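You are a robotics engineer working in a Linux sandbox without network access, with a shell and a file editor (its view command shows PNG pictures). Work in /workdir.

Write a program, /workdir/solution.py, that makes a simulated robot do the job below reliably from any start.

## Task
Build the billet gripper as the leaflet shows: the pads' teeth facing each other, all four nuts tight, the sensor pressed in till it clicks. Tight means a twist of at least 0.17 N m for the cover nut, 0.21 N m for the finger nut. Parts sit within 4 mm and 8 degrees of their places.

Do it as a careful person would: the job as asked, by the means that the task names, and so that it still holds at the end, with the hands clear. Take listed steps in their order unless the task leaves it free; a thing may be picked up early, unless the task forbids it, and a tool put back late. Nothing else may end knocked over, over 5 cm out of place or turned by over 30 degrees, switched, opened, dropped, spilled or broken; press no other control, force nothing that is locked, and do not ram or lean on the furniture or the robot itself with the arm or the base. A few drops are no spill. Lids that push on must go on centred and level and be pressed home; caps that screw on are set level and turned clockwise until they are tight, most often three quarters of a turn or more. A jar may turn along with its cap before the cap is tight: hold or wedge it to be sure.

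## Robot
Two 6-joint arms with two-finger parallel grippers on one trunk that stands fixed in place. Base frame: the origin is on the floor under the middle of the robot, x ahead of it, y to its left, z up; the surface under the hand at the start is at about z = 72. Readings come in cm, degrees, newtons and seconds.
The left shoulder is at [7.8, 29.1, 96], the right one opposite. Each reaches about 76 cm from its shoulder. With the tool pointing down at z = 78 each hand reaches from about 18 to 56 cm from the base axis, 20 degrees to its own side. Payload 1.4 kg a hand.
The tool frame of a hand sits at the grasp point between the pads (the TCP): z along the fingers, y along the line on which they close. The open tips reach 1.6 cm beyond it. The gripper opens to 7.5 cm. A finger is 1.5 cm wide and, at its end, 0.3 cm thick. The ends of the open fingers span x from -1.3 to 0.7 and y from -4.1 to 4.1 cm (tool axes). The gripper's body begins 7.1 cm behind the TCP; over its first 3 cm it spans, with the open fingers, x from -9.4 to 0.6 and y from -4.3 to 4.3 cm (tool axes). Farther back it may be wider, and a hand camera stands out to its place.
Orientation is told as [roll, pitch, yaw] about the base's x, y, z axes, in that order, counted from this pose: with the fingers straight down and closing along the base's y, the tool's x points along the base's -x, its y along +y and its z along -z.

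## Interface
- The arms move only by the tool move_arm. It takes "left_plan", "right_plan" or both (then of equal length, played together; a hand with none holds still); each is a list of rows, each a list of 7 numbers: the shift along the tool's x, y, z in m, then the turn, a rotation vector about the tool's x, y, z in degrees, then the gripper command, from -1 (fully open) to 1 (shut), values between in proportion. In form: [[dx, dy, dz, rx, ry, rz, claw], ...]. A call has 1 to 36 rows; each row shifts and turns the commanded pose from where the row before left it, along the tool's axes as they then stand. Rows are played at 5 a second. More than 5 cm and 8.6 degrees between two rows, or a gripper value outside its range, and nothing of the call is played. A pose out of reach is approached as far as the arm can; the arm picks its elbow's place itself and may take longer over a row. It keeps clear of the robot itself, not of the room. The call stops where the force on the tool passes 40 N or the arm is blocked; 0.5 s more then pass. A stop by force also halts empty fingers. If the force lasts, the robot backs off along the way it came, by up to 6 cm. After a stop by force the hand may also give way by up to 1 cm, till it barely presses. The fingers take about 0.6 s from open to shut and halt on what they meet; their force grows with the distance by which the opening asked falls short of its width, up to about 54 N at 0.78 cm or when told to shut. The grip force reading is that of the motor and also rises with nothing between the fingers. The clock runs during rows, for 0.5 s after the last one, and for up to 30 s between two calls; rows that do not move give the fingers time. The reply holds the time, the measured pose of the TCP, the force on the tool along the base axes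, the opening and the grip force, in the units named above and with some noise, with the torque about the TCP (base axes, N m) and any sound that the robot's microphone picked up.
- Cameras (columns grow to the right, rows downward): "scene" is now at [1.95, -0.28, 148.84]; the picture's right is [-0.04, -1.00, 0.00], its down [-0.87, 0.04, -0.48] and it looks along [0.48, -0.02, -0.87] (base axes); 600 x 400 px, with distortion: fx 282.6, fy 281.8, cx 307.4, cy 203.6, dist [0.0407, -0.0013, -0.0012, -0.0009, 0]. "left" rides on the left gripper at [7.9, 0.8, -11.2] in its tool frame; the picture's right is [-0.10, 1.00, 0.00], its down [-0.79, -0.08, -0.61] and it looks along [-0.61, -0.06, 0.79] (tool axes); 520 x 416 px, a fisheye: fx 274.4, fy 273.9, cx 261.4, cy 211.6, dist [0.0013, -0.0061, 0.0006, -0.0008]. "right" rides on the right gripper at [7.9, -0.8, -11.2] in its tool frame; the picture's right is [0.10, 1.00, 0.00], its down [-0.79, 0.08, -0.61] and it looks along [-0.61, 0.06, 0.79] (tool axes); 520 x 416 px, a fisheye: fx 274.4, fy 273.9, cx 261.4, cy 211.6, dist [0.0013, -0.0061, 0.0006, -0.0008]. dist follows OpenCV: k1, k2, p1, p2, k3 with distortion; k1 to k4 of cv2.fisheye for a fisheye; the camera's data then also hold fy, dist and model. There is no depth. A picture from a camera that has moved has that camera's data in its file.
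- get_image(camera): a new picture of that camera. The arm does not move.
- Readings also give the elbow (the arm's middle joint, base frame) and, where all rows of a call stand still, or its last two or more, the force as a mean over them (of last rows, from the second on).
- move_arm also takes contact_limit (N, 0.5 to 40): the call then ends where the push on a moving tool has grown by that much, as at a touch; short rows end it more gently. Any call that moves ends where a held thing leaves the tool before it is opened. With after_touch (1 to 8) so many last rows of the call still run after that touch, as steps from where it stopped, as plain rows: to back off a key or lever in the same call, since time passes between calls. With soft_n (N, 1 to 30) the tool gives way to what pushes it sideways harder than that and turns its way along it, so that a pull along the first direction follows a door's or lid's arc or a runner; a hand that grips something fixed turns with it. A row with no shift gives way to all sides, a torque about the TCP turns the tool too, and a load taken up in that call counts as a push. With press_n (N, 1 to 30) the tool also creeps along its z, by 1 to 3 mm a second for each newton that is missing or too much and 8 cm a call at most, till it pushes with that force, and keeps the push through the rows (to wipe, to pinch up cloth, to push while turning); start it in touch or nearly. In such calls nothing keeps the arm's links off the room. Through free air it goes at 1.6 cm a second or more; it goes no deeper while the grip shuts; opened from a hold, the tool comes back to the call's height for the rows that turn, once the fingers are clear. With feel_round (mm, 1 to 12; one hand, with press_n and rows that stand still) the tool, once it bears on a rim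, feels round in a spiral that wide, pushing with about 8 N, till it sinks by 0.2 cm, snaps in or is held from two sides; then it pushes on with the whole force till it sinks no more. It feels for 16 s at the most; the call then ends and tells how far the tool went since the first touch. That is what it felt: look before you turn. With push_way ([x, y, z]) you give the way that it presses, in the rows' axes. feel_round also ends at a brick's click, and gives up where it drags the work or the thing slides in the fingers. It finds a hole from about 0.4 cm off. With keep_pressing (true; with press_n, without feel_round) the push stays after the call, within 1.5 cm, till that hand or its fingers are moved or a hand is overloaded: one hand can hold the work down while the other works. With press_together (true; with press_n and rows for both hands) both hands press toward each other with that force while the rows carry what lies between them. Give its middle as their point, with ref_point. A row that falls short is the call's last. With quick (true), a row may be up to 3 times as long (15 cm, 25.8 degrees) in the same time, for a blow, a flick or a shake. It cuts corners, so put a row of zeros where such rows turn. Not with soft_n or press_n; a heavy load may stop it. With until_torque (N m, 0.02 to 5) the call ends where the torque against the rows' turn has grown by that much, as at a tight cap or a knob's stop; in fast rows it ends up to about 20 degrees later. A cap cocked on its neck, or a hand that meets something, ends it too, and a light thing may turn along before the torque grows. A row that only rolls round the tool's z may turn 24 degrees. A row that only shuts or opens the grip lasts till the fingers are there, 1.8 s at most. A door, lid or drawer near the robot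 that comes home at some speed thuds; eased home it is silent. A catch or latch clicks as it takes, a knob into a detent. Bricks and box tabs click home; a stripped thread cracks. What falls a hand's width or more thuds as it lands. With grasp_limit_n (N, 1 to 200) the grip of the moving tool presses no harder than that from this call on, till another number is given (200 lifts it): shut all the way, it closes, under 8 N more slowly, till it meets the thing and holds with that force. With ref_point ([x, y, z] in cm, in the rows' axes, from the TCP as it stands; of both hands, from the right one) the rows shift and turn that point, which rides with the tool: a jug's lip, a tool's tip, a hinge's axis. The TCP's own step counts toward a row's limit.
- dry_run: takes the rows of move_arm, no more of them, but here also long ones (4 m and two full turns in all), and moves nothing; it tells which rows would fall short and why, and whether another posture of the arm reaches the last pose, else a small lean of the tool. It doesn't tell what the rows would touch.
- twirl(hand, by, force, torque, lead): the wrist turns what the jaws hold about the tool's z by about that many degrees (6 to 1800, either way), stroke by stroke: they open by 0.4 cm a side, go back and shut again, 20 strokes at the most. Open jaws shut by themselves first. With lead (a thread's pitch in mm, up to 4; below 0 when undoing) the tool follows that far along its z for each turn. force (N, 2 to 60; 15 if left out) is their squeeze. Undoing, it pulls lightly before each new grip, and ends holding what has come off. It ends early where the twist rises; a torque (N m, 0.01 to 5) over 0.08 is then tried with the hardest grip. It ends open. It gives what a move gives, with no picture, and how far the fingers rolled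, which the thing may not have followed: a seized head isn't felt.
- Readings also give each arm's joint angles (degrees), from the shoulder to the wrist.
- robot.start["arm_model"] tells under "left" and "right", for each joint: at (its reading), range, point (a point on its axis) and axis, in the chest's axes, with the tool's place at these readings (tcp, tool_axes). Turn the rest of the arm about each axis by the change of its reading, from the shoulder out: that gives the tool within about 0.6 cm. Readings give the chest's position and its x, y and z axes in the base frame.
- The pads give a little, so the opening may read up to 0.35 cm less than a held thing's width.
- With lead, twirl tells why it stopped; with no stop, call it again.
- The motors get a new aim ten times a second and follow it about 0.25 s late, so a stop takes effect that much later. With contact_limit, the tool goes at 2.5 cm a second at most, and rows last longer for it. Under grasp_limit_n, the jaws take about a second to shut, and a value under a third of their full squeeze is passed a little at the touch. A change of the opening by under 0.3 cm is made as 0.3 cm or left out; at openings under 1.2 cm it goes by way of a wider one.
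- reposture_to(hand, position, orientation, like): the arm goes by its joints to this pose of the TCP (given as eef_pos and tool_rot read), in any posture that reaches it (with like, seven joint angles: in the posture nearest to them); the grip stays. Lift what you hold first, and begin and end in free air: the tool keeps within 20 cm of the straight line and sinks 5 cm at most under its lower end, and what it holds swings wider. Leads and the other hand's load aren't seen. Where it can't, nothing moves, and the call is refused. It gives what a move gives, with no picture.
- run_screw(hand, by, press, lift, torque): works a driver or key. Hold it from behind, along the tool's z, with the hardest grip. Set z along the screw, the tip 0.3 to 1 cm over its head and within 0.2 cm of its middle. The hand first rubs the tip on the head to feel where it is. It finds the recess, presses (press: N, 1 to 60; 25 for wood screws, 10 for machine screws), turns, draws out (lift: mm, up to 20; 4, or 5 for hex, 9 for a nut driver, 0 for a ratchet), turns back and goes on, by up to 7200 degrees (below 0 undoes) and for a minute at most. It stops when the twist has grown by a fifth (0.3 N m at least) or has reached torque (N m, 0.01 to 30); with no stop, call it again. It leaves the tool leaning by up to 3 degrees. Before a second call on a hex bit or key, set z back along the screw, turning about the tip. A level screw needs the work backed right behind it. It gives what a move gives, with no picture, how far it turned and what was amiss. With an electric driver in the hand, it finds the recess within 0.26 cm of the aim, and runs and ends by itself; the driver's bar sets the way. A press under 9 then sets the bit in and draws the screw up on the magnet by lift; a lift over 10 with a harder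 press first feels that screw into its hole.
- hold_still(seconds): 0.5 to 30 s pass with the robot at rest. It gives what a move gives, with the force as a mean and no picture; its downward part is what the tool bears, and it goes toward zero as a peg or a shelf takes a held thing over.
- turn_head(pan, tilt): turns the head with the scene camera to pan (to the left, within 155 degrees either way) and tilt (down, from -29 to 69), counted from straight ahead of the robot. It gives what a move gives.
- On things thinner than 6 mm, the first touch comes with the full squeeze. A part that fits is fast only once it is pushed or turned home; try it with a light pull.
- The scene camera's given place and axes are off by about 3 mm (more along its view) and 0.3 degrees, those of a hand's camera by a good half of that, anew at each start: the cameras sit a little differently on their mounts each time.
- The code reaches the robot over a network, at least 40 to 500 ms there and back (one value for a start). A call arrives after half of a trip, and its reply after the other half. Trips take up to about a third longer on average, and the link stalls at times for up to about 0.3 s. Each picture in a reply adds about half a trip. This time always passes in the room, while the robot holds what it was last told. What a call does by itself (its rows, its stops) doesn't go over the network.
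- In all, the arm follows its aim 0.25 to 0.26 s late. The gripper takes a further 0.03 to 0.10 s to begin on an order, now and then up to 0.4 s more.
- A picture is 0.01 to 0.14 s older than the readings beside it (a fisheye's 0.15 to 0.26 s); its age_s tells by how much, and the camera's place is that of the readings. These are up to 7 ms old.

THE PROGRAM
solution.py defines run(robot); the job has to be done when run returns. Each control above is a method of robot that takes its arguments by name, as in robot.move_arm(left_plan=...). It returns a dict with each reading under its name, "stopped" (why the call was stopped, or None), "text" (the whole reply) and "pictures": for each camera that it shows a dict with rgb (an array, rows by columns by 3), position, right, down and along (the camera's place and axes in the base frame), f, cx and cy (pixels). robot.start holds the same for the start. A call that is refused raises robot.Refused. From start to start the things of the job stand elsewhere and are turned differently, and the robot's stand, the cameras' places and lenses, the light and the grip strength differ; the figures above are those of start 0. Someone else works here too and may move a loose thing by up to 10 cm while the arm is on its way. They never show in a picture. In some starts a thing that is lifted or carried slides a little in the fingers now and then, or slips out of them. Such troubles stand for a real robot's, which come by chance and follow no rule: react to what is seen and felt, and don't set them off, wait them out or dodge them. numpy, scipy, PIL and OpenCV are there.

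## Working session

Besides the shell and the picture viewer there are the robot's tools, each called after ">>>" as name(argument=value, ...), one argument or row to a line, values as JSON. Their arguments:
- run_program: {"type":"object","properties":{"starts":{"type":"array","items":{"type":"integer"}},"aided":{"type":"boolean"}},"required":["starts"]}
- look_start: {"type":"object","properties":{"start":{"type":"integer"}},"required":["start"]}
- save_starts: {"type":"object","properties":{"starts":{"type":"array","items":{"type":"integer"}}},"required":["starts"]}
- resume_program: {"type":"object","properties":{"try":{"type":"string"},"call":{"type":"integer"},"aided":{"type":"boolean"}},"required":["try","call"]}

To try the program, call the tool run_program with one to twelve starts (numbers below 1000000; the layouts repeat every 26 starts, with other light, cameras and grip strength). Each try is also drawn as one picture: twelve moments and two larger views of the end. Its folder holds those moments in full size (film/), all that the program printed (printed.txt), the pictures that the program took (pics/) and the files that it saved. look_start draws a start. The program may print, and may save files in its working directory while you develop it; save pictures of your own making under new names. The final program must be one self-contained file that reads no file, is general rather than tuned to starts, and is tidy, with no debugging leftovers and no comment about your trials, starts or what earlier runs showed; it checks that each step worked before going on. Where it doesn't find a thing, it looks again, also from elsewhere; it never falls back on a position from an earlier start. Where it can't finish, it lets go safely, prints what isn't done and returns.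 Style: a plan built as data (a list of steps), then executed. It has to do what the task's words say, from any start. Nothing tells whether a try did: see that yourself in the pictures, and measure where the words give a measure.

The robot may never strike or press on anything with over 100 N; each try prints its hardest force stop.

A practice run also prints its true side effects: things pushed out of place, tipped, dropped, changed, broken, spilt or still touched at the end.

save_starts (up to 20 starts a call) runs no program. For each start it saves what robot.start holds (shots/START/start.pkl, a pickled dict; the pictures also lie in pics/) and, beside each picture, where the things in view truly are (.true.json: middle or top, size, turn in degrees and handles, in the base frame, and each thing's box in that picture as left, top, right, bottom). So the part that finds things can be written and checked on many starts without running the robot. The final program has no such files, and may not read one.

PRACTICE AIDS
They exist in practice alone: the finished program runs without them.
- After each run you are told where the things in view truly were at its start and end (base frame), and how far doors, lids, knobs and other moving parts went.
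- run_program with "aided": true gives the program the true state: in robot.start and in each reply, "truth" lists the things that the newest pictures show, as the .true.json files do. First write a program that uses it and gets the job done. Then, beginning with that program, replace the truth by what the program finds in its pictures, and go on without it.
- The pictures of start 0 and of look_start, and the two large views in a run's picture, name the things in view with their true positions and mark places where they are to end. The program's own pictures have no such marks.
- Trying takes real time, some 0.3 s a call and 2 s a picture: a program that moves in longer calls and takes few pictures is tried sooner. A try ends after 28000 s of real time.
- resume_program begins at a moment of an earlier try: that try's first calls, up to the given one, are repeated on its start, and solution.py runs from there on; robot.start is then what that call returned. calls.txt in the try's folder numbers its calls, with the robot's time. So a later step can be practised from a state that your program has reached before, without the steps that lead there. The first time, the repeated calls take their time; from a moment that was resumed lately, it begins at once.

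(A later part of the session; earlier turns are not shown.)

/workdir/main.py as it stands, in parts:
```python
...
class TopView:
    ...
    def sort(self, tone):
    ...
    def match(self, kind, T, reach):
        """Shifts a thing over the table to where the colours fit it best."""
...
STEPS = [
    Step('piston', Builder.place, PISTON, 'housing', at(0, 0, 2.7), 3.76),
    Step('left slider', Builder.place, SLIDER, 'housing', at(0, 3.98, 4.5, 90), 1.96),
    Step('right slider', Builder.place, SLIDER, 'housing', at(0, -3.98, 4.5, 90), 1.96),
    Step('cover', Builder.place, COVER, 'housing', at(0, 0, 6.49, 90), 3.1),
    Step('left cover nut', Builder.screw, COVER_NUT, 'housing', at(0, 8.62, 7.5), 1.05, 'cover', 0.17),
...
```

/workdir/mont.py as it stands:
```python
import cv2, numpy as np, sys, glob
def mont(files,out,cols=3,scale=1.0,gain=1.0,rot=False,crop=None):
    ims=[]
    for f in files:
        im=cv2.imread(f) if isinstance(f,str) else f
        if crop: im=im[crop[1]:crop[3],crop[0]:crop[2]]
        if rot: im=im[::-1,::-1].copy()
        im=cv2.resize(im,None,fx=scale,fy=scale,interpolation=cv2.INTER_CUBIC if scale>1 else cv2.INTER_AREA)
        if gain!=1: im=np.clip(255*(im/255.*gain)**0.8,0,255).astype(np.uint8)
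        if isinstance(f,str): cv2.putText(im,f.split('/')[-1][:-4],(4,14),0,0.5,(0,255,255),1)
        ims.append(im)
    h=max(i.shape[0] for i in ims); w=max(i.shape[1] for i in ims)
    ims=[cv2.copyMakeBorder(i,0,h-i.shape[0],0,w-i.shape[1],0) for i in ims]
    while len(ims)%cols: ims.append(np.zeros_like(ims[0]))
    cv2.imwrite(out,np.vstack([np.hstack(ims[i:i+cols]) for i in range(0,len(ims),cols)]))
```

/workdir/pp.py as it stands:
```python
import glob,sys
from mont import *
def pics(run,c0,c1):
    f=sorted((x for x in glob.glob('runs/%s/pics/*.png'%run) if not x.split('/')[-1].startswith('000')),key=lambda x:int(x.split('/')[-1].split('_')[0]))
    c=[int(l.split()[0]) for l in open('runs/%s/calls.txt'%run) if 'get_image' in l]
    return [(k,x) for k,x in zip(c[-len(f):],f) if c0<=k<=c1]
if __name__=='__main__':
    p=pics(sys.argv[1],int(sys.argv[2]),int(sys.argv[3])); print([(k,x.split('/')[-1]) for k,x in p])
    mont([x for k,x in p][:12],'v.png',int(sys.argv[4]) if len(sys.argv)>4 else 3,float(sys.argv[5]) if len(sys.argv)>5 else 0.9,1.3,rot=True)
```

>>> run_program(
  starts=[117,118,119,120,121,122,123,124,125,126,127,128],
  aided=true,
)

```text
start 117: the program ran to its end; ended at 2298 s after 1038 calls; force stops 0; side effects: none; picture: runs/080_start117/film.png
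truly, at the start (base frame, cm): wedge piston middle [43.7, 28.4, 75.4], turned -3.0 degrees; cover plate middle [48.7, 50.3, 72.5], turned -65.0 degrees; jaw slider middle [57.4, -14.0, 74.8], turned 21.0 degrees; gripper finger middle [35.1, 12.5, 72.8], turned 73.0 degrees; toothed pad middle [34.7, -11.3, 72.8], turned -45.0 degrees; jaw slider middle [62.1, -26.2, 74.8], turned 46.0 degrees; gripper finger middle [36.7, 35.2, 72.8], turned 164.0 degrees; toothed pad middle [40.3, -18.6, 72.8], turned -34.0 degrees; cover nut middle [38.1, -29.4, 72.7], turned 89.0 degrees; finger nut middle [38.4, -4.3, 72.7], turned -40.0 degrees; cover nut middle [28.0, -20.2, 72.7], turned -166.0 degrees; finger nut middle [29.5, -25.8, 72.7], turned 69.0 degrees; jaw sensor middle [45.7, -4.3, 72.8], turned 3.0 degrees; short billet middle [39.8, -42.5, 73.6], turned -87.0 degrees; short billet middle [39.8, -51.0, 73.6], turned -94.0 degrees; short billet middle [52.8, -42.5, 73.6], turned 88.0 degrees
truly, at the end (base frame, cm): wedge piston middle [50.7, 14.1, 78.2], turned -18.0 degrees; cover plate middle [50.8, 14.1, 79.1], turned 90.0 degrees; gripper finger middle [46.8, 9.9, 80.4], turned -90.0 degrees; toothed pad middle [43.1, 17.7, 80.9], turned -92.0 degrees; jaw slider middle [50.8, 18.0, 79.4], turned 89.0 degrees; gripper finger middle [46.8, 18.0, 80.4], turned -91.0 degrees; toothed pad middle [43.1, 10.3, 80.9], turned 89.0 degrees; cover nut middle [50.8, 5.4, 80.3], turned 111.0 degrees; finger nut middle [50.7, 18.0, 81.9], turned 46.0 degrees; cover nut middle [50.8, 22.6, 80.3], turned -94.0 degrees; finger nut middle [50.7, 10.0, 81.9], turned 118.0 degrees; jaw sensor middle [46.7, 5.8, 78.8], turned 104.0 degrees; short billet middle [39.8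, -51.0, 73.6], turned -94.0 degrees; short billet middle [39.8, -42.5, 73.6], turned -87.0 degrees; short billet middle [52.8, -51.0, 73.6], turned -92.0 degrees; short billet middle [52.8, -42.5, 73.6], turned 88.0 degrees

OFF: right slider [0.  7.9 0.1]; right finger [-0.  -0.2  0. ]; right pad [-0.  -0.2  0. ] | cpu 151 real 1445 MB 386

start 118: the program ran to its end; ended at 2385 s after 1212 calls; force stops 0; side effects: none; picture: runs/080_start118/film.png
truly, at the start (base frame, cm): wedge piston middle [35.3, 29.8, 75.4], turned 116.0 degrees; cover plate middle [55.4, 40.1, 72.5], turned 73.0 degrees; jaw slider middle [37.4, -0.2, 74.8], turned 6.0 degrees; gripper finger middle [39.3, 52.6, 72.8], turned 109.0 degrees; toothed pad middle [39.4, -27.0, 72.8], turned -115.0 degrees; jaw slider middle [54.2, -10.5, 74.8], turned -53.0 degrees; gripper finger middle [63.6, 21.3, 72.8], turned 32.0 degrees; toothed pad middle [29.5, 13.8, 72.8], turned 60.0 degrees; cover nut middle [36.9, 16.9, 72.7], turned -40.0 degrees; finger nut middle [40.1, -11.9, 72.7], turned -132.0 degrees; cover nut middle [64.0, -16.3, 72.7], turned 154.0 degrees; finger nut middle [62.8, -2.7, 72.7], turned 98.0 degrees; jaw sensor middle [40.5, 7.8, 72.8], turned -55.0 degrees; short billet middle [39.8, -42.5, 73.6], turned -87.0 degrees; short billet middle [39.8, -51.0, 73.6], turned -94.0 degrees; short billet middle [52.8, -42.5, 73.6], turned 88.0 degrees
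truly, at the end (base frame, cm): wedge piston middle [50.8, 14.1, 78.2], turned 101.0 degrees; cover plate middle [50.8, 14.1, 79.1], turned -90.0 degrees; jaw slider middle [50.8, 18.0, 79.4], turned 91.0 degrees; gripper finger middle [46.8, 18.0, 80.4], turned -89.0 degrees; toothed pad middle [43.2, 10.5, 80.9], turned 89.0 degrees; jaw slider middle [50.8, 10.1, 79.4], turned -91.0 degrees; gripper finger middle [46.8, 10.1, 80.4], turned -91.0 degrees; toothed pad middle [43.1, 17.5, 80.9], turned -92.0 degrees; cover nut middle [50.8, 22.6, 80.3], turned 17.0 degrees; finger nut middle [50.7, 18.0, 81.9], turned -68.0 degrees; cover nut middle [50.8, 5.4, 80.3], turned 165.0 degrees; finger nut middle [50.7, 10.1, 81.9], turned 97.0 degrees; jaw sensor middle [46.7, 5.8, 78.8], turned 105.0 degrees; short billet middle [39.8, -51.0, 73.6], turned -94.0 degrees; short billet middle [39.8, -42.5, 73.6], turned -87.0 degrees; short billet middle [52.8, -51.0, 73.6], turned -92.0 degrees

OFF:  | cpu 173 real 1533 MB 398

start 119: the program ran to its end; ended at 2163 s after 1171 calls; force stops 0; side effects: none; picture: runs/080_start119/film.png
truly, at the start (base frame, cm): wedge piston middle [31.2, 31.7, 75.4], turned -16.0 degrees; cover plate middle [35.9, 50.2, 72.5], turned 168.0 degrees; jaw slider middle [74.9, -5.6, 74.8], turned -64.0 degrees; gripper finger middle [33.2, 12.2, 72.8], turned -52.0 degrees; toothed pad middle [54.1, 31.7, 72.8], turned 121.0 degrees; jaw slider middle [56.6, -4.8, 74.8], turned 82.0 degrees; gripper finger middle [52.7, 45.3, 72.8], turned -179.0 degrees; toothed pad middle [33.6, -7.7, 72.8], turned 27.0 degrees; cover nut middle [47.0, -13.7, 72.7], turned -18.0 degrees; finger nut middle [58.4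, 8.2, 72.7], turned 38.0 degrees; cover nut middle [63.1, 14.0, 72.7], turned 20.0 degrees; finger nut middle [30.1, -24.1, 72.7], turned 115.0 degrees; jaw sensor middle [48.9, -4.4, 72.8], turned -100.0 degrees; short billet middle [39.8, -42.5, 73.6], turned -87.0 degrees; short billet middle [39.8, -51.0, 73.6], turned -94.0 degrees; short billet middle [52.8, -42.5, 73.6], turned 88.0 degrees
truly, at the end (base frame, cm): wedge piston middle [50.7, 14.1, 78.2], turned -11.0 degrees; cover plate middle [50.7, 14.1, 79.1], turned 90.0 degrees; gripper finger middle [46.8, 17.9, 80.4], turned -89.0 degrees; toothed pad middle [43.1, 10.6, 80.9], turned 89.0 degrees; jaw slider middle [50.8, 18.0, 79.4], turned 91.0 degrees; gripper finger middle [46.8, 10.1, 80.4], turned -91.0 degrees; toothed pad middle [43.1, 17.5, 80.9], turned -91.0 degrees; cover nut middle [50.8, 22.6, 80.3], turned 16.0 degrees; finger nut middle [50.7, 18.0, 81.9], turned 58.0 degrees; cover nut middle [50.8, 5.4, 80.3], turned 40.0 degrees; finger nut middle [50.7, 10.0, 81.9], turned 143.0 degrees; jaw sensor middle [46.7, 5.8, 78.8], turned 147.0 degrees; short billet middle [39.8, -51.0, 73.6], turned -94.0 degrees; short billet middle [39.8, -42.5, 73.6], turned -87.0 degrees; short billet middle [52.8, -51.0, 73.6], turned -92.0 degrees; short billet middle [52.8, -42.5, 73.6], turned 88.0 degrees
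Trouble: the left hand does not get down to its place.
OFF: right slider [0.1 7.9 0.1] | cpu 168 real 1464 MB 395

start 120: the program ran to its end; ended at 2314 s after 1052 calls; force stops 0; side effects: none; picture: runs/080_start120/film.png
truly, at the start (base frame, cm): wedge piston middle [52.3, -17.1, 75.4], turned 143.0 degrees; cover plate middle [75.2, -12.7, 72.5], turned 9.0 degrees; jaw slider middle [17.2, -57.7, 74.8], turned 42.0 degrees; gripper finger middle [64.2, 3.9, 72.8], turned -145.0 degrees; toothed pad middle [41.9, -58.7, 72.8], turned -71.0 degrees; jaw slider middle [59.6, -42.5, 74.8], turned -138.0 degrees; gripper finger middle [59.5, -5.9, 72.8], turned -125.0 degrees; toothed pad middle [21.5, -40.6, 72.8], turned 89.0 degrees; cover nut middle [31.4, -35.3, 72.7], turned -50.0 degrees; finger nut middle [48.3, -53.4, 72.7], turned 92.0 degrees; cover nut middle [41.5, -48.2, 72.7], turned 95.0 degrees; finger nut middle [31.0, -60.8, 72.7], turned 155.0 degrees; jaw sensor middle [34.4, -41.6, 72.8], turned -115.0 degrees
truly, at the end (base frame, cm): wedge piston middle [52.9, -33.1, 78.2], turned 128.0 degrees; cover plate middle [52.9, -33.1, 79.1], turned 45.0 degrees; jaw slider middle [55.7, -30.3, 79.4], turned 44.0 degrees; gripper finger middle [47.2, -33.1, 80.4], turned -134.0 degrees; toothed pad middle [50.1, -25.0, 80.9], turned -137.0 degrees; jaw slider middle [50.1, -35.9, 79.4], turned -134.0 degrees; gripper finger middle [52.9, -27.4, 80.4], turned -136.0 degrees; toothed pad middle [44.8, -30.2, 80.9], turned 44.0 degrees; cover nut middle [46.8, -39.2, 80.3], turned 10.0 degrees; finger nut middle [50.0, -35.8, 81.9], turned 150.0 degrees; cover nut middle [59.0, -27.0, 80.3], turned 125.0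 degrees; finger nut middle [55.6, -30.2, 81.9], turned -143.0 degrees; jaw sensor middle [44.2, -36.0, 78.8], turned 58.0 degrees; short billet middle [5.2, -65.3, 73.6], turned -132.0 degrees; short billet middle [14.4, -74.5, 73.6], turned 43.0 degrees; short billet middle [-0.8, -71.3, 73.6], turned -139.0 degrees

OFF: left slider [-5.6 -5.6  0.1] | cpu 161 real 1467 MB 356

start 121: the program ran to its end; ended at 2072 s after 1067 calls; force stops 0; side effects: none; picture: runs/080_start121/film.png
truly, at the start (base frame, cm): wedge piston middle [60.7, 2.0, 75.4], turned 76.0 degrees; cover plate middle [57.0, 32.7, 72.5], turned -70.0 degrees; jaw slider middle [48.7, -16.7, 74.8], turned -62.0 degrees; gripper finger middle [37.1, 42.2, 72.8], turned -161.0 degrees; toothed pad middle [32.8, -32.9, 72.8], turned -107.0 degrees; jaw slider middle [35.0, -18.1, 74.8], turned -121.0 degrees; gripper finger middle [39.3, 25.6, 72.8], turned -68.0 degrees; toothed pad middle [63.2, 16.8, 72.8], turned 13.0 degrees; cover nut middle [37.2, 12.5, 72.7], turned -8.0 degrees; finger nut middle [54.8, -14.4, 72.7], turned -39.0 degrees; cover nut middle [62.1, -3.2, 72.7], turned -41.0 degrees; finger nut middle [38.5, -28.7, 72.7], turned -77.0 degrees; jaw sensor middle [58.6, -8.3, 72.8], turned -76.0 degrees
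truly, at the end (base frame, cm): wedge piston middle [50.8, 9.0, 78.2], turned 76.0 degrees; cover plate middle [50.8, 9.0, 79.1], turned -90.0 degrees; jaw slider middle [50.8, 5.0, 79.4], turned -90.0 degrees; gripper finger middle [46.8, 12.9, 80.4], turned -90.0 degrees; toothed pad middle [43.1, 12.5, 80.9], turned -91.0 degrees; jaw slider middle [50.8, 13.0, 79.4], turned -90.0 degrees; gripper finger middle [46.8, 5.0, 80.4], turned -91.0 degrees; toothed pad middle [43.2, 5.5, 80.9], turned 89.0 degrees; cover nut middle [50.8, 17.6, 80.3], turned 61.0 degrees; finger nut middle [50.7, 13.0, 81.9], turned -36.0 degrees; cover nut middle [50.8, 0.4, 80.3], turned -33.0 degrees; finger nut middle [50.7, 5.0, 81.9], turned -51.0 degrees; jaw sensor middle [46.7, 0.8, 78.8], turned 107.0 degrees; short billet middle [39.8, -56.0, 73.6], turned -94.0 degrees; short billet middle [39.8, -47.5, 73.6], turned -87.0 degrees; short billet middle [52.8, -56.0, 73.6], turned -92.0 degrees
Trouble: the left hand does not get down to its place.
OFF:  | cpu 133 real 1296 MB 389

start 122: the program ran to its end; ended at 3127 s after 1624 calls; force stops 0; side effects: none; picture: runs/080_start122/film.png
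truly, at the start (base frame, cm): wedge piston middle [46.8, 6.6, 75.4], turned -66.0 degrees; cover plate middle [53.6, 30.9, 72.5], turned 45.0 degrees; jaw slider middle [50.4, -28.5, 74.8], turned -124.0 degrees; gripper finger middle [42.2, -3.1, 72.8], turned -48.0 degrees; toothed pad middle [49.0, -19.0, 72.8], turned 64.0 degrees; jaw slider middle [39.7, -36.6, 74.8], turned 18.0 degrees; gripper finger middle [40.5, 13.6, 72.8], turned 172.0 degrees; toothed pad middle [63.3, -39.5, 72.8], turned 107.0 degrees; cover nut middle [48.0, -37.0, 72.7], turned 65.0 degrees; finger nut middle [53.6, -2.3, 72.7], turned 55.0 degrees; cover nut middle [70.2, -12.4, 72.7], turned -66.0 degrees; finger nut middle [38.8, -20.8, 72.7], turned -69.0 degrees; jaw sensor middle [45.0, -12.7, 72.8], turned 107.0 degrees; short billet middle [49.8, -57.5, 73.6], turned -87.0 degrees; short billet middle [49.8, -66.0, 73.6], turned -94.0 degrees; short billet middle [62.8, -57.5, 73.6], turned 88.0 degrees
truly, at the end (base frame, cm): wedge piston middle [60.9, -1.0, 78.2], turned -66.0 degrees; cover plate middle [60.8, -1.1, 79.1], turned 90.0 degrees; jaw slider middle [60.8, 3.1, 79.4], turned -90.0 degrees; gripper finger middle [56.8, -5.0, 80.4], turned -91.0 degrees; toothed pad middle [53.2, -4.4, 80.9], turned 88.0 degrees; gripper finger middle [56.9, 3.1, 80.4], turned -91.0 degrees; toothed pad middle [53.2, 2.8, 80.9], turned -92.0 degrees; cover nut middle [60.8, -9.6, 80.3], turned 81.0 degrees; finger nut middle [60.7, 3.1, 81.9], turned 91.0 degrees; cover nut middle [60.8, 7.6, 80.3], turned -60.0 degrees; finger nut middle [60.7, -5.0, 81.9], turned -73.0 degrees; jaw sensor middle [56.7, -9.2, 78.8], turned 105.0 degrees; short billet middle [49.8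, -57.5, 73.6], turned -87.0 degrees; short billet middle [49.8, -66.0, 73.6], turned -94.0 degrees
Trouble: the right hand was stopped: stopped in row 7 (right hand): the held thing left the tool; the commande
Trouble: no cover is within reach.
Trouble: the left hand does not get down to its place.
Trouble: the right hand was stopped on its way: stopped in row 6 (right hand): the held thing left the tool; t
Trouble: the right hand was stopped on its way: stopped in row 7 (right hand): the held thing left the tool; t
OFF: left slider [0.  0.2 0.1]; left finger [0.1 0.2 0. ]; left finger nut [-0.1  0.2  0.1]; left pad [0.1 0.3 0. ]; right pad [0.1 0.3 0. ] | cpu 273 real 1896 MB 395

start 123: the program ran to its end; ended at 2094 s after 1076 calls; force stops 0; side effects: none; picture: runs/080_start123/film.png
truly, at the start (base frame, cm): wedge piston middle [38.2, 29.9, 75.4], turned 68.0 degrees; cover plate middle [57.8, 30.2, 72.5], turned -52.0 degrees; jaw slider middle [53.0, -6.8, 74.8], turned -7.0 degrees; gripper finger middle [41.0, 53.9, 72.8], turned -120.0 degrees; toothed pad middle [33.9, -21.9, 72.8], turned 137.0 degrees; jaw slider middle [60.2, -20.1, 74.8], turned 65.0 degrees; gripper finger middle [50.3, 46.3, 72.8], turned 86.0 degrees; toothed pad middle [29.0, -4.3, 72.8], turned 105.0 degrees; cover nut middle [60.0, 5.4, 72.7], turned 104.0 degrees; finger nut middle [59.4, -4.4, 72.7], turned 9.0 degrees; cover nut middle [36.7, 21.3, 72.7], turned -114.0 degrees; finger nut middle [34.8, 2.2, 72.7], turned -136.0 degrees; jaw sensor middle [44.2, -6.2, 72.8], turned -45.0 degrees; short billet middle [39.8, -42.5, 73.6], turned -87.0 degrees; short billet middle [39.8, -51.0, 73.6], turned -94.0 degrees; short billet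 middle [52.8, -42.5, 73.6], turned 88.0 degrees
truly, at the end (base frame, cm): wedge piston middle [50.9, 14.0, 78.2], turned 58.0 degrees; cover plate middle [50.8, 14.0, 79.1], turned -90.0 degrees; jaw slider middle [50.8, 18.1, 79.4], turned -91.0 degrees; gripper finger middle [46.8, 18.1, 80.4], turned -91.0 degrees; toothed pad middle [43.2, 10.5, 80.9], turned 88.0 degrees; jaw slider middle [50.8, 10.2, 79.4], turned 91.0 degrees; gripper finger middle [46.8, 10.1, 80.4], turned -90.0 degrees; toothed pad middle [43.1, 17.7, 80.9], turned -92.0 degrees; cover nut middle [50.8, 5.4, 80.3], turned 79.0 degrees; finger nut middle [50.7, 10.2, 81.9], turned 28.0 degrees; cover nut middle [50.8, 22.6, 80.3], turned -68.0 degrees; finger nut middle [50.7, 18.1, 81.9], turned -69.0 degrees; jaw sensor middle [46.7, 5.8, 78.8], turned 126.0 degrees; short billet middle [39.8, -51.0, 73.6], turned -94.0 degrees; short billet middle [39.8, -42.5, 73.6], turned -87.0 degrees; short billet middle [52.8, -51.0, 73.6], turned -92.0 degrees
Trouble: the left hand was stopped: stopped in row 4 (left hand): the held thing left the tool; the commanded 
OFF: right finger nut [-0.1  0.2  0.1] | cpu 157 real 1390 MB 398

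start 124: the program ran to its end; ended at 2280 s after 1140 calls; force stops 0; side effects: none; picture: runs/080_start124/film.png
truly, at the start (base frame, cm): wedge piston middle [64.4, -6.5, 75.4], turned 73.0 degrees; cover plate middle [66.4, 32.6, 72.5], turned -27.0 degrees; jaw slider middle [35.5, -8.1, 74.8], turned -85.0 degrees; gripper finger middle [36.6, 13.8, 72.8], turned -32.0 degrees; toothed pad middle [51.2, -18.5, 72.8], turned -115.0 degrees; jaw slider middle [65.3, 3.0, 74.8], turned -109.0 degrees; gripper finger middle [62.2, 15.2, 72.8], turned 69.0 degrees; toothed pad middle [42.8, 0.8, 72.8], turned -94.0 degrees; cover nut middle [32.0, 0.4, 72.7], turned -159.0 degrees; finger nut middle [53.0, -27.6, 72.7], turned -178.0 degrees; cover nut middle [41.7, -26.7, 72.7], turned -38.0 degrees; finger nut middle [65.1, -13.3, 72.7], turned 154.0 degrees; jaw sensor middle [32.9, -19.3, 72.8], turned -117.0 degrees
truly, at the end (base frame, cm): wedge piston middle [50.8, 4.0, 78.2], turned 81.0 degrees; cover plate middle [50.7, 4.1, 79.1], turned -90.0 degrees; jaw slider middle [50.8, 7.9, 79.4], turned -91.0 degrees; gripper finger middle [46.8, 8.0, 80.4], turned -91.0 degrees; toothed pad middle [43.1, 0.4, 80.9], turned 89.0 degrees; jaw slider middle [50.8, 0.0, 79.4], turned -91.0 degrees; gripper finger middle [46.8, 0.0, 80.4], turned -90.0 degrees; toothed pad middle [43.1, 7.7, 80.9], turned -92.0 degrees; cover nut middle [50.8, 12.6, 80.3], turned -106.0 degrees; finger nut middle [50.7, 7.9, 81.9], turned -156.0 degrees; cover nut middle [50.8, -4.6, 80.3], turned -9.0 degrees; finger nut middle [50.7, 0.0, 81.9], turned 164.0 degrees; jaw sensor middle [46.7, -4.2, 78.8], turned 107.0 degrees; short billet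 middle [39.8, -52.5, 73.6], turned -87.0 degrees; short billet middle [39.8, -61.0, 73.6], turned -94.0 degrees; short billet middle [52.8, -52.5, 73.6], turned 88.0 degrees
Trouble: the right hand was stopped on its way: stopped in row 6 (right hand): the held thing left the tool; t
OFF: left slider [ 0.1 -0.2  0.1] | cpu 176 real 1523 MB 384

start 125: the program ran to its end; ended at 2212 s after 1249 calls; force stops 0; side effects: none; picture: runs/080_start125/film.png
truly, at the start (base frame, cm): wedge piston middle [36.2, -14.4, 75.4], turned -163.0 degrees; cover plate middle [65.1, 25.3, 72.5], turned 160.0 degrees; jaw slider middle [37.6, -21.1, 74.8], turned 156.0 degrees; gripper finger middle [42.6, 33.3, 72.8], turned 88.0 degrees; toothed pad middle [56.1, -37.9, 72.8], turned 58.0 degrees; jaw slider middle [45.6, 1.4, 74.8], turned 69.0 degrees; gripper finger middle [40.7, 18.8, 72.8], turned 132.0 degrees; toothed pad middle [44.9, -22.3, 72.8], turned -151.0 degrees; cover nut middle [54.6, -28.0, 72.7], turned -144.0 degrees; finger nut middle [43.3, -35.1, 72.7], turned 137.0 degrees; cover nut middle [45.4, -8.7, 72.7], turned -66.0 degrees; finger nut middle [38.7, -3.5, 72.7], turned -74.0 degrees; jaw sensor middle [46.4, -42.4, 72.8], turned -163.0 degrees; short billet middle [44.8, -57.5, 73.6], turned -87.0 degrees
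truly, at the end (base frame, cm): wedge piston middle [55.9, -1.0, 78.2], turned -163.0 degrees; cover plate middle [55.8, -1.0, 79.1], turned 90.0 degrees; jaw slider middle [55.8, -5.0, 79.4], turned 89.0 degrees; gripper finger middle [51.8, -4.9, 80.4], turned -91.0 degrees; toothed pad middle [48.1, -4.4, 80.9], turned 88.0 degrees; jaw slider middle [55.8, 3.0, 79.4], turned 89.0 degrees; gripper finger middle [51.8, 3.0, 80.4], turned -91.0 degrees; toothed pad middle [48.1, 2.6, 80.9], turned -91.0 degrees; cover nut middle [55.8, -9.6, 80.3], turned -122.0 degrees; finger nut middle [55.7, -5.0, 81.9], turned 172.0 degrees; cover nut middle [55.8, 7.6, 80.3], turned -44.0 degrees; finger nut middle [55.7, 3.0, 81.9], turned -64.0 degrees; jaw sensor middle [51.7, -9.2, 78.8], turned 106.0 degrees; short billet middle [44.8, -57.5, 73.6], turned -87.0 degrees; short billet middle [44.8, -66.0, 73.6], turned -94.0 degrees; short billet middle [57.8, -57.5, 73.6], turned 88.0 degrees
Trouble: the left hand was stopped on its way: stopped in row 27 (left hand): the held thing left the tool; th
Trouble: the left hand was stopped on its way: stopped in row 5 (left hand): the held thing left the tool; the
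OFF:  | cpu 158 real 1451 MB 350

start 126: the program ran to its end; ended at 2484 s after 1079 calls; force stops 0; side effects: none; picture: runs/080_start126/film.png
truly, at the start (base frame, cm): wedge piston middle [33.2, 22.3, 75.4], turned -24.0 degrees; cover plate middle [56.3, 38.8, 72.5], turned 71.0 degrees; jaw slider middle [41.7, -4.7, 74.8], turned -55.0 degrees; gripper finger middle [36.4, 11.8, 72.8], turned 59.0 degrees; toothed pad middle [59.6, -27.5, 72.8], turned 89.0 degrees; jaw slider middle [31.4, -28.5, 74.8], turned 169.0 degrees; gripper finger middle [56.9, 24.6, 72.8], turned 88.0 degrees; toothed pad middle [40.8, -20.8, 72.8], turned 175.0 degrees; cover nut middle [58.7, -10.7, 72.7], turned 144.0 degrees; finger nut middle [33.2, -17.0, 72.7], turned -111.0 degrees; cover nut middle [27.7, 4.6, 72.7], turned 96.0 degrees; finger nut middle [34.1, 1.5, 72.7], turned 41.0 degrees; jaw sensor middle [48.1, -8.1, 72.8], turned 17.0 degrees; short billet middle [39.8, -47.5, 73.6], turned -87.0 degrees; short billet middle [39.8, -56.0, 73.6], turned -94.0 degrees; short billet middle [52.8, -47.5, 73.6], turned 88.0 degrees
truly, at the end (base frame, cm): wedge piston middle [50.9, 9.0, 78.2], turned -39.0 degrees; cover plate middle [50.8, 9.1, 79.1], turned -90.0 degrees; jaw slider middle [50.8, 13.0, 79.4], turned -89.0 degrees; gripper finger middle [46.8, 12.9, 80.4], turned -89.0 degrees; toothed pad middle [43.1, 12.4, 80.9], turned -91.0 degrees; jaw slider middle [50.8, 5.1, 79.4], turned 89.0 degrees; gripper finger middle [46.8, 5.1, 80.4], turned -91.0 degrees; toothed pad middle [43.1, 5.6, 80.9], turned 88.0 degrees; cover nut middle [50.8, 0.4, 80.3], turned 160.0 degrees; finger nut middle [50.7, 5.1,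 81.9], turned -67.0 degrees; cover nut middle [50.8, 17.6, 80.3], turned -174.0 degrees; finger nut middle [50.7, 13.0, 81.9], turned 99.0 degrees; jaw sensor middle [46.7, 0.8, 78.8], turned 107.0 degrees; short billet middle [39.8, -56.0, 73.6], turned -94.0 degrees; short billet middle [39.8, -47.5, 73.6], turned -87.0 degrees; short billet middle [52.8, -56.0, 73.6], turned -92.0 degrees

OFF: left pad [-0.  -0.3  0. ] | cpu 155 real 1497 MB 390

start 127: the program ran to its end; ended at 4285 s after 2157 calls; force stops 1, the hardest at 40 N; side effects: none; picture: runs/080_start127/film.png
truly, at the start (base frame, cm): wedge piston middle [61.5, 0.7, 75.4], turned 125.0 degrees; cover plate middle [55.0, 48.0, 72.5], turned 76.0 degrees; jaw slider middle [34.9, -18.6, 74.8], turned -48.0 degrees; gripper finger middle [42.4, 47.5, 72.8], turned -127.0 degrees; toothed pad middle [54.4, -18.5, 72.8], turned -29.0 degrees; jaw slider middle [58.0, -5.6, 74.8], turned 41.0 degrees; gripper finger middle [36.5, 26.7, 72.8], turned 70.0 degrees; toothed pad middle [52.7, -29.3, 72.8], turned 36.0 degrees; cover nut middle [41.4, 5.5, 72.7], turned 30.0 degrees; finger nut middle [46.3, -3.3, 72.7], turned -111.0 degrees; cover nut middle [38.9, -7.8, 72.7], turned 88.0 degrees; finger nut middle [52.1, -11.1, 72.7], turned -87.0 degrees; jaw sensor middle [41.1, -23.6, 72.8], turned 165.0 degrees; short billet middle [39.8, -42.5, 73.6], turned -87.0 degrees; short billet middle [39.8, -51.0, 73.6], turned -94.0 degrees; short billet middle [52.8, -42.5, 73.6], turned 88.0 degrees
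truly, at the end (base frame, cm): wedge piston middle [50.8, 14.0, 78.2], turned 137.0 degrees; cover plate middle [50.8, 14.0, 79.1], turned -90.0 degrees; jaw slider middle [50.8, 17.8, 79.4], turned -91.0 degrees; gripper finger middle [46.8, 17.8, 80.4], turned -91.0 degrees; toothed pad middle [43.1, 10.4, 80.9], turned 89.0 degrees; jaw slider middle [50.8, 10.2, 79.4], turned 91.0 degrees; gripper finger middle [46.8, 10.1, 80.4], turned -89.0 degrees; toothed pad middle [43.1, 17.5, 80.9], turned -92.0 degrees; cover nut middle [50.8, 5.4, 80.3], turned 12.0 degrees; finger nut middle [50.7, 17.8, 81.9], turned -49.0 degrees; cover nut middle [50.8, 22.6, 80.3], turned 174.0 degrees; finger nut middle [50.7, 10.2, 81.9], turned -73.0 degrees; jaw sensor middle [46.7, 5.8, 78.8], turned 107.0 degrees; short billet middle [39.8, -51.0, 73.6], turned -94.0 degrees; short billet middle [39.8, -42.5, 73.6], turned -87.0 degrees; short billet middle [52.8, -51.0, 73.6], turned -92.0 degrees
Trouble: the slider has slipped out of the hand.
Trouble: the left slider does not go in.
Trouble: the left slider does not go in.
Trouble: the slider has slipped out of the hand.
Trouble: the left hand was stopped on its way: stopped in row 9 (left hand): the held thing left the tool; the
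OFF: left finger nut [-0.1 -0.2  0.1]; right finger nut [-0.1  0.2  0.1] | cpu 285 real 2389 MB 398

start 128: the program ran to its end; ended at 2375 s after 1094 calls; force stops 0; side effects: none; picture: runs/080_start128/film.png
truly, at the start (base frame, cm): wedge piston middle [27.6, 32.5, 75.4], turned 8.0 degrees; cover plate middle [63.4, 28.0, 72.5], turned 72.0 degrees; jaw slider middle [31.6, 10.3, 74.8], turned 50.0 degrees; gripper finger middle [34.4, 23.7, 72.8], turned -126.0 degrees; toothed pad middle [37.7, -27.5, 72.8], turned -104.0 degrees; jaw slider middle [29.4, -0.9, 74.8], turned 97.0 degrees; gripper finger middle [47.6, 25.2, 72.8], turned 2.0 degrees; toothed pad middle [38.3, -36.8, 72.8], turned 135.0 degrees; cover nut middle [52.6, 21.6, 72.7], turned 68.0 degrees; finger nut middle [28.0, -27.5, 72.7], turned -107.0 degrees; cover nut middle [60.7, 0.4, 72.7], turned -79.0 degrees; finger nut middle [39.7, -6.9, 72.7], turned 129.0 degrees; jaw sensor middle [50.7, -15.3, 72.8], turned 82.0 degrees; short billet middle [39.8, -52.5, 73.6], turned -87.0 degrees; short billet middle [39.8, -61.0, 73.6], turned -94.0 degrees; short billet middle [52.8, -52.5, 73.6], turned 88.0 degrees
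truly, at the end (base frame, cm): wedge piston middle [50.9, 4.0, 78.2], turned -77.0 degrees; cover plate middle [50.8, 4.1, 79.1], turned 90.0 degrees; jaw slider middle [50.8, 7.8, 79.4], turned 89.0 degrees; gripper finger middle [46.8, 7.9, 80.4], turned -91.0 degrees; toothed pad middle [43.1, 7.6, 80.9], turned -92.0 degrees; jaw slider middle [50.7, 0.0, 79.4], turned 90.0 degrees; gripper finger middle [46.8, 0.0, 80.4], turned -90.0 degrees; toothed pad middle [43.1, 0.4, 80.9], turned 89.0 degrees; cover nut middle [50.8, 12.6, 80.3], turned 83.0 degrees; finger nut middle [50.7, 0.0, 81.9], turned -144.0 degrees; cover nut middle [50.8, -4.6, 80.3], turned -41.0 degrees; finger nut middle [50.7, 7.9, 81.9], turned 126.0 degrees; jaw sensor middle [46.7, -4.2, 78.8], turned 103.0 degrees; short billet middle [39.8, -52.5, 73.6], turned -87.0 degrees; short billet middle [39.8, -61.0, 73.6], turned -94.0 degrees; short billet middle [52.8, -52.5, 73.6], turned 88.0 degrees

OFF: left slider [ 0.  -0.3  0.1]; left finger nut [-0.1 -0.2  0.1] | cpu 124 real 1419 MB 383
```

```bash
cd /workdir; awk '/Done: piston/,/Done: left slider/' runs/080_start127/log.txt | grep -v " tap \|search" | cut -c1-190 | head -150
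```

```text
Done: piston.
== saved 1 at call 87 time 188.2 real 177
   TRUE wedge piston [50.9, 14.0, 78.2] 140.0 0
   #88 dry_run: ['every row is in reach']
   #89 dry_run: ['every row is in reach']
   #90 dry_run: ['every row is in reach']
   #91 dry_run: ['every row is in reach']
#95 carry slider left 1.08 final Grip(point=(0, 0, 3.05), across=0, width=2.1, cost=0, skew=0, short=0, endwise=False) 25.02 25.01
#104 pick miss [ 0.05 -0.07  0.02 -0.04 -0.59  0.26]
#105 closed 2.13 2.1
#107 hold 0.55 [37.86 35.02]
#108 hover [ 0.09 -0.45  4.29 -0.96 -0.3   0.29]
  #109 l sees slider(held) q0.44 n186 blur 1.5 surprise 2.8
  #109 l sees slider(held) q0.45 n183 blur 2.5 surprise 2.1
#109 watch [True] [  0.13  -1.45   4.09 -26.67  -0.04   0.44]
   #110 dry_run: ['every row is in reach']
   #111 dry_run: ['every row is in reach']
#114 watch [True, True] [ -0.18  -1.25   3.21 -25.68   0.27   0.57]
#114 hold 1.22 [27.49 23.42]
   #115 dry_run: ['every row is in reach']
Trouble: the slider has slipped out of the hand.
== saved t116 at call 116 time 251.1 real 231
   #121 dry_run: ['every row is in reach']
   #122 dry_run: ['every row is in reach']
   #123 dry_run: ['every row is in reach']
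   #124 dry_run: ['every row is in reach']
   #127 dry_run: ['every row is in reach']
   #129 dry_run: ['every row is in reach']
   #138 dry_run: ['every row is in reach']
   #139 dry_run: ['every row is in reach']
   #140 dry_run: ['every row is in reach']
   #141 dry_run: ['every row is in reach']
   #142 dry_run: ['every row is in reach']
   #143 dry_run: ['every row is in reach']
#150 carry slider right 2.76 relay Grip(point=(0, 0, 3.05), across=0, width=2.1, cost=0, skew=0, short=0, endwise=False) 25.01 25.0
#159 pick miss [-0.15 -0.05 -0.04  0.38  0.51  0.3 ]
#160 closed 2.13 2.1
#173 carry slider left -0.66 final Grip(point=(0, 0, 3.05), across=90, width=2.74, cost=0, skew=0, short=0, endwise=False) 15.04 14.99
#178 pick miss [ 0.04 -0.08  0.02 -0.09 -0.04  0.07]
#179 closed 2.74 2.74
#181 hold 0.68 [50.48 46.41]
#182 hover [ 0.03 -0.07  5.62  0.02 -0.31 -0.47]
#183 watch [True] [ 0.04 -0.15  5.64  0.03 -0.39 -0.64]
   #184 dry_run: ['every row is in reach']
   #185 dry_run: ['every row is in reach']
   #186 dry_run: ['every row is in reach']
   #187 dry_run: ['every row is in reach']
   #188 dry_run: ['every row is in reach']
   #189 dry_run: ['every row is in reach']
   #190 dry_run: ['every row is in reach']
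   #191 dry_run: ['every row is in reach']
#194 watch [True, True] [ 0.14 -0.19  5.69 -0.11 -0.75 -0.7 ]
#194 hold 0.64 [50.34 46.28]
   #195 dry_run: ['every row is in reach']
#198 watch [True, True] [ 0.2  -0.2   5.69 -0.22 -1.34 -0.57]
   #200 move_arm: ['stopped in row 3 (left hand): the force on the tool passed its limit at 40 N (the readings are from after the stop); the commanded pose is now the measured one']
#203 poise [0.1  0.11]
#321 hold 0.65 [50.24 46.18]
   #322 dry_run: ['every row is in reach']
#326 lagged (np.float64(2.2931614611073576), np.float64(5.073062103518795))
#328 lagged (np.float64(2.190666900646208), np.float64(4.852982088990828))
#328 hover [ 2.46 -0.16  3.85 -0.31 -4.83  0.35]
  #329 l sees slider(held) q0.34 n233 blur 1.3 surprise 3.4
  #329 l sees slider(held) q0.58 n221 blur 2.4 surprise 5.5
  #329 l sees slider(held) q0.68 n215 blur 6.2 surprise 5.3
#329 watch [True] [ 1.49 -0.12  4.06 -0.26 19.12  0.85]
   #330 dry_run: ['every row is in reach']
   #331 dry_run: ['every row is in reach']
   #332 dry_run: ['every row is in reach']
   #333 dry_run: ['every row is in reach']
   #334 dry_run: ['every row is in reach']
   #335 dry_run: ['every row is in reach']
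   #336 dry_run: ['every row is in reach']
   #337 dry_run: ['every row is in reach']
#340 watch [True, True] [ 1.49 -0.1   4.06 -0.16 19.57  1.2 ]
#340 hold 0.5 [58.2  59.63]
   #341 dry_run: ['every row is in reach']
#344 watch [True, True] [ 1.95 -0.08  3.94 -0.83 -4.08  0.52]
#347 poise [0.09 0.1 ]
#467 hold 0.5 [58.13 59.55]
   #468 dry_run: ['every row is in reach']
   #469 dry_run: ['every row is in reach']
   #470 dry_run: ['every row is in reach']
   #471 dry_run: ['every row is in reach']
#474 hover [ 1.48 -0.    3.84 -0.97 -2.47  0.36]
  #475 l sees slider(held) q0.60 n213 blur 1.4 surprise 4.3
#475 watch [True] [  1.92   0.13   3.8   -0.8  -11.02   0.67]
   #476 dry_run: ['every row is in reach']
   #477 dry_run: ['every row is in reach']
   #478 dry_run: ['every row is in reach']
   #479 dry_run: ['every row is in reach']
   #480 dry_run: ['every row is in reach']
   #481 dry_run: ['every row is in reach']
   #482 dry_run: ['every row is in reach']
   #483 dry_run: ['every row is in reach']
#486 watch [True, True] [  1.92   0.16   3.85  -0.69 -11.05   0.7 ]
#486 hold 0.62 [68.43 70.15]
   #487 dry_run: ['every row is in reach']
#490 watch [True, True] [ 1.93  0.01  3.39 -0.4  -3.33  0.23]
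#493 poise [0.1 0.1]
Trouble: the left slider does not go in.
== saved t616 at call 616 time 1082.9 real 667
   #620 dry_run: ['every row is in reach']
   #621 dry_run: ['every row is in reach']
   #622 dry_run: ['every row is in reach']
   #623 dry_run: ['every row is in reach']
   #624 dry_run: ['every row is in reach']
   #625 dry_run: ['every row is in reach']
  #631 l sees slider(held) q0.47 n217 blur 1.4 surprise 2.3
  #631 l sees slider(held) q0.51 n216 blur 2.4 surprise 2.7
#641 carry slider left -0.65 final Grip(point=(0, 0, 3.05), across=90, width=2.74, cost=0, skew=0, short=0, endwise=False) 15.05 14.99
#645 pick miss [-0.04  0.08 -0.06  0.05  0.05  0.28]
#646 closed 2.77 2.74
#648 hold 0.7 [50.24 46.17]
#649 hover [ 0.54  0.51  5.59 -0.14 -1.42  0.43]
#650 watch [True] [ 0.55  0.56  5.6  -0.23 -1.09  0.71]
   #651 dry_run: ['every row is in reach']
   #652 dry_run: ['every row is in reach']
   #653 dry_run: ['every row is in reach']
   #654 dry_run: ['every row is in reach']
   #655 dry_run: ['every row is in reach']
   #656 dry_run: ['every row is in reach']
   #657 dry_run: ['every row is in reach']
   #658 dry_run: ['every row is in reach']
#661 watch [True, True] [ 0.57  0.49  5.68 -0.32 -1.39  0.76]
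#661 hold 0.62 [51.09 47.03]
   #662 dry_run: ['every row is in reach']
#665 watch [True, True] [ 0.71  0.46  5.63 -0.18 -1.81  0.7 ]
#668 poise [0.1  0.11]
#764 hold 0.61 [51.42 47.35]
   #765 dry_run: ['every row is in reach']
   #766 dry_run: ['every row is in reach']
   #767 dry_run: ['every row is in reach']
   #768 dry_run: ['every row is in reach']
#771 hover [ 1.36 -0.31  5.43 -1.7  -3.26 -0.23]
  #772 l sees slider(held) q0.51 n232 blur 1.3 surprise 2.0
#772 watch [True] [ 1.11 -0.29  5.51 -1.7   4.22 -0.34]
   #773 dry_run: ['every row is in reach']
   #774 dry_run: ['every row is in reach']
#777 watch [True, True] [ 1.06 -0.27  5.6  -1.73  4.75 -0.43]
#777 hold 0.47 [66.16 61.96]
   #778 dry_run: ['every row is in reach']
#781 watch [True, True] [ 1.08 -0.27  5.73 -1.88 -3.17 -0.58]
#784 poise [0.1  0.11]
#887 hold 0.46 [66.58 62.38]
   #888 dry_run: ['every row is in reach']
#891 hover [ 1.92 -0.04  4.39 -0.94 -3.44 -0.3 ]
#892 watch [True] [ 1.87 -0.08  4.36 -0.91 -3.   -0.38]
   #893 dry_run: ['every row is in reach']
   #894 dry_run: ['every row is in reach']
```

```bash
cd /workdir; python - <<'EOF'
from mont import *
from pp import pics
r='080_start127'
p=[x for k,x in pics(r,114,140)]+[x for k,x in pics(r,192,199)]
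print([k for k,x in pics(r,114,140)])
mont(p[:12],'v.png',4,0.9,1.3,rot=True)
EOF
awk '/Done: piston/,/Done: left slider/' runs/080_start127/log.txt | grep -v " tap \|dry_run" | cut -c1-150 | tail -n +88 | grep -v "watch\|hold\|hover\|poise\|(held)"
```

```text
[114]
#1101 down [-4.18  0.71 -0.33  1.37  7.97 -0.59]
   #1110 move_arm: ['stopped in row 5 (left hand): the arm was blocked; the commanded pose is now the measured one']
   #1115 move_arm: ['stopped in row 4 (left hand): the arm was blocked; the commanded pose is now the measured one']
   #1123 move_arm: ['stopped in row 5 (left hand): the arm was blocked (hand on something outside); the commanded pose is now the measured one']
#1125 centred [-6.14  1.22 -2.77  2.44 11.39 -0.92]
  #1129 l sees slider q0.65 n92 blur 1.5 surprise 6.0
  #1134 l sees slider q0.61 n97 blur 1.4 surprise 5.3
Done: left slider.
```

View /workdir/v.png

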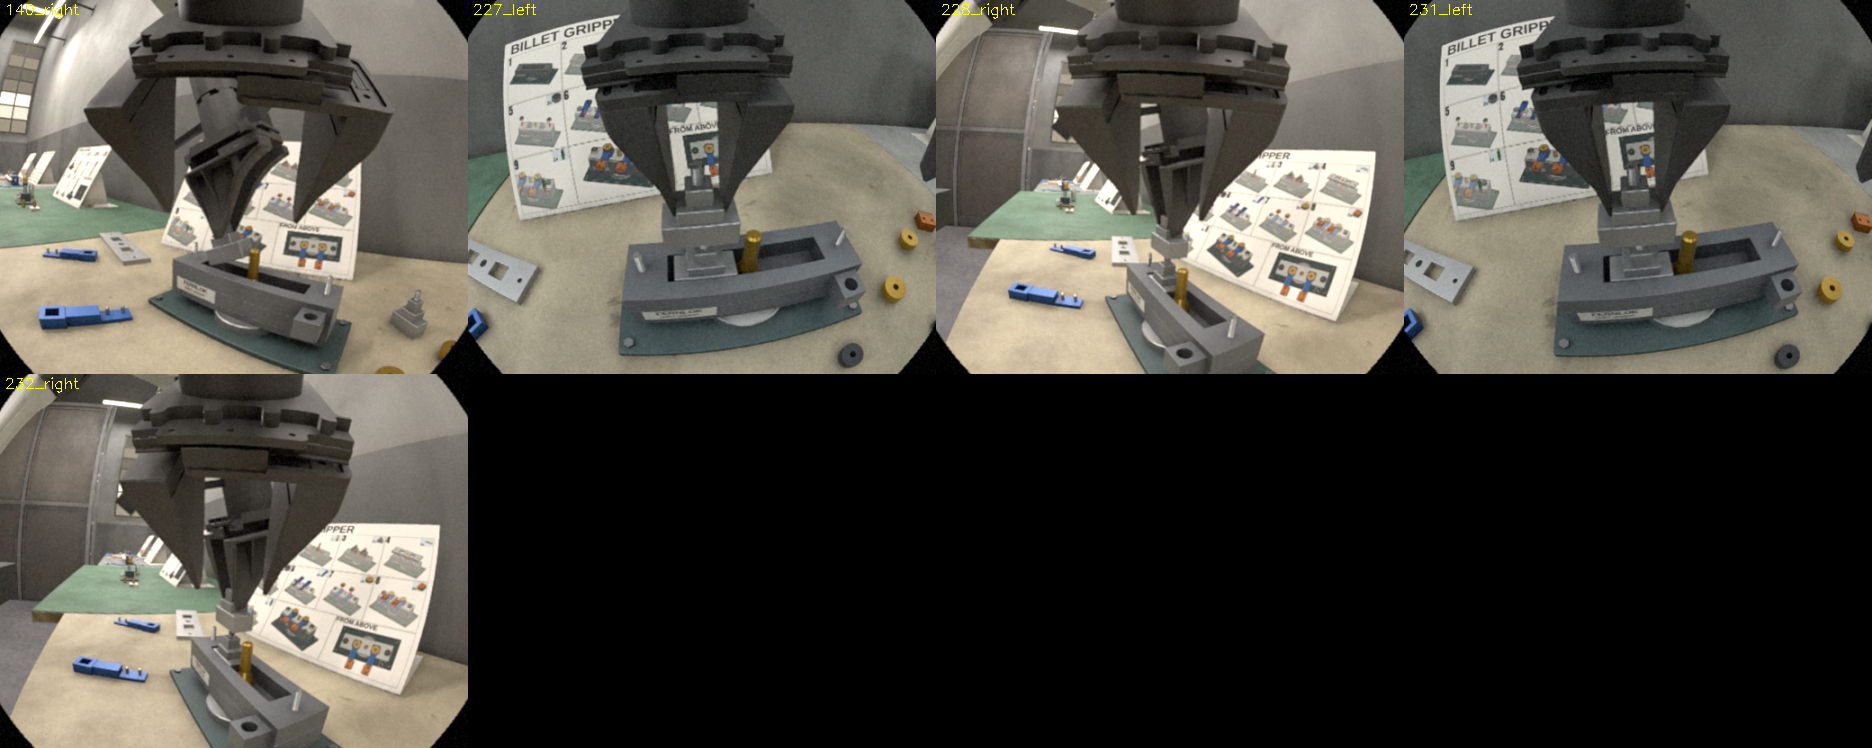

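```bash
cd /workdir; python - <<'EOF'
import glob,re,numpy as np
from dev import STEPS
np.set_printoptions(precision=2,suppress=True)
H=[];D=[]
for f in sorted(glob.glob('runs/07[6-9]_*/log.txt')+glob.glob('runs/080_*/log.txt')):
    k=0
    for l in open(f):
        if l.startswith('Done'): k+=1
        m=re.match(r'#(\d+) (hover|down|centred|pushed) \[(.*)\]',l)
        if m:
            v=np.array(m[3].split(),float)
            if m[2]=='hover': H.append((v[2]-STEPS[k].rise-1.4,f[5:17],m[1],STEPS[k].name))
            else: D.append((np.hypot(*v[:2]),m[2],f[5:17],m[1],STEPS[k].name))
H.sort(); print(len(H),[(round(float(h[0]),2),*h[1:]) for h in H[-16:]])
D.sort(); print(len(D),[(round(float(h[0]),2),*h[1:]) for h in D[-12:]])
D=[d for d in D if d[1]=='centred']; print(len(D),[(round(float(h[0]),2),*h[1:]) for h in D[-6:]])
EOF
grep -n "last_seen" src/*
```

```text
677 [(0.11, '076_start82/', '211', 'right slider'), (0.15, '079_start107', '156', 'left slider'), (0.16, '076_start87/', '301', 'cover'), (0.19, '077_start92/', '649', 'right finger'), (0.21, '080_start117', '157', 'right slider'), (0.22, '076_start89/', '659', 'left finger'), (0.3, '078_start105', '56', 'piston'), (0.48, '079_start113', '683', 'right finger'), (0.48, '080_start127', '474', 'left slider'), (0.49, '080_start127', '328', 'left slider'), (0.93, '080_start127', '108', 'left slider'), (1.03, '080_start127', '891', 'left slider'), (2.07, '080_start127', '771', 'left slider'), (2.23, '080_start127', '649', 'left slider'), (2.26, '080_start127', '182', 'left slider'), (2.69, '080_start127', '1058', 'left slider')]
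743 [(0.38, 'centred', '079_start110', '89', 'piston'), (0.41, 'pushed', '080_start127', '1584', 'left finger'), (0.41, 'pushed', '080_start127', '1585', 'left finger'), (0.44, 'pushed', '076_start89/', '121', 'piston'), (0.45, 'pushed', '076_start89/', '122', 'piston'), (0.48, 'pushed', '076_start80/', '597', 'left finger'), (0.49, 'down', '076_start80/', '596', 'left finger'), (0.51, 'pushed', '076_start80/', '599', 'left finger'), (0.53, 'down', '076_start89/', '120', 'piston'), (0.61, 'pushed', '076_start80/', '598', 'left finger'), (4.24, 'down', '080_start127', '1101', 'left slider'), (6.26, 'centred', '080_start127', '1125', 'left slider')]
14 [(0.13, 'centred', '079_start103', '1104', 'right pad'), (0.16, 'centred', '076_start86/', '179', 'right slider'), (0.17, 'centred', '078_start101', '166', 'right slider'), (0.19, 'centred', '076_start88/', '1008', 'sensor'), (0.38, 'centred', '079_start110', '89', 'piston'), (6.26, 'centred', '080_start127', '1125', 'left slider')]
src/6_look.py:18:        self.last_seen, self.upset, self.refuted = {}, set(), []
src/7_fit.py:172:        if kind in self.last_seen:
src/7_fit.py:173:            merit += 0.5 * ramp(np.linalg.norm((points - self.last_seen[kind])[:, :2], axis=1), 25, 0)
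src/7_fit.py:307:        self.last_seen[thing.kind] = thing.centre()
src/7_fit.py:423:                self.last_seen[arm.load.kind] = arm.tool()[:3, 3]
src/7_fit.py:552:            self.last_seen[thing.kind] = thing.centre()
src/7_fit.py:560:        if step.name not in self.built and np.linalg.norm(self.last_seen.get(step.kind, np.inf) - point) < 6:
```

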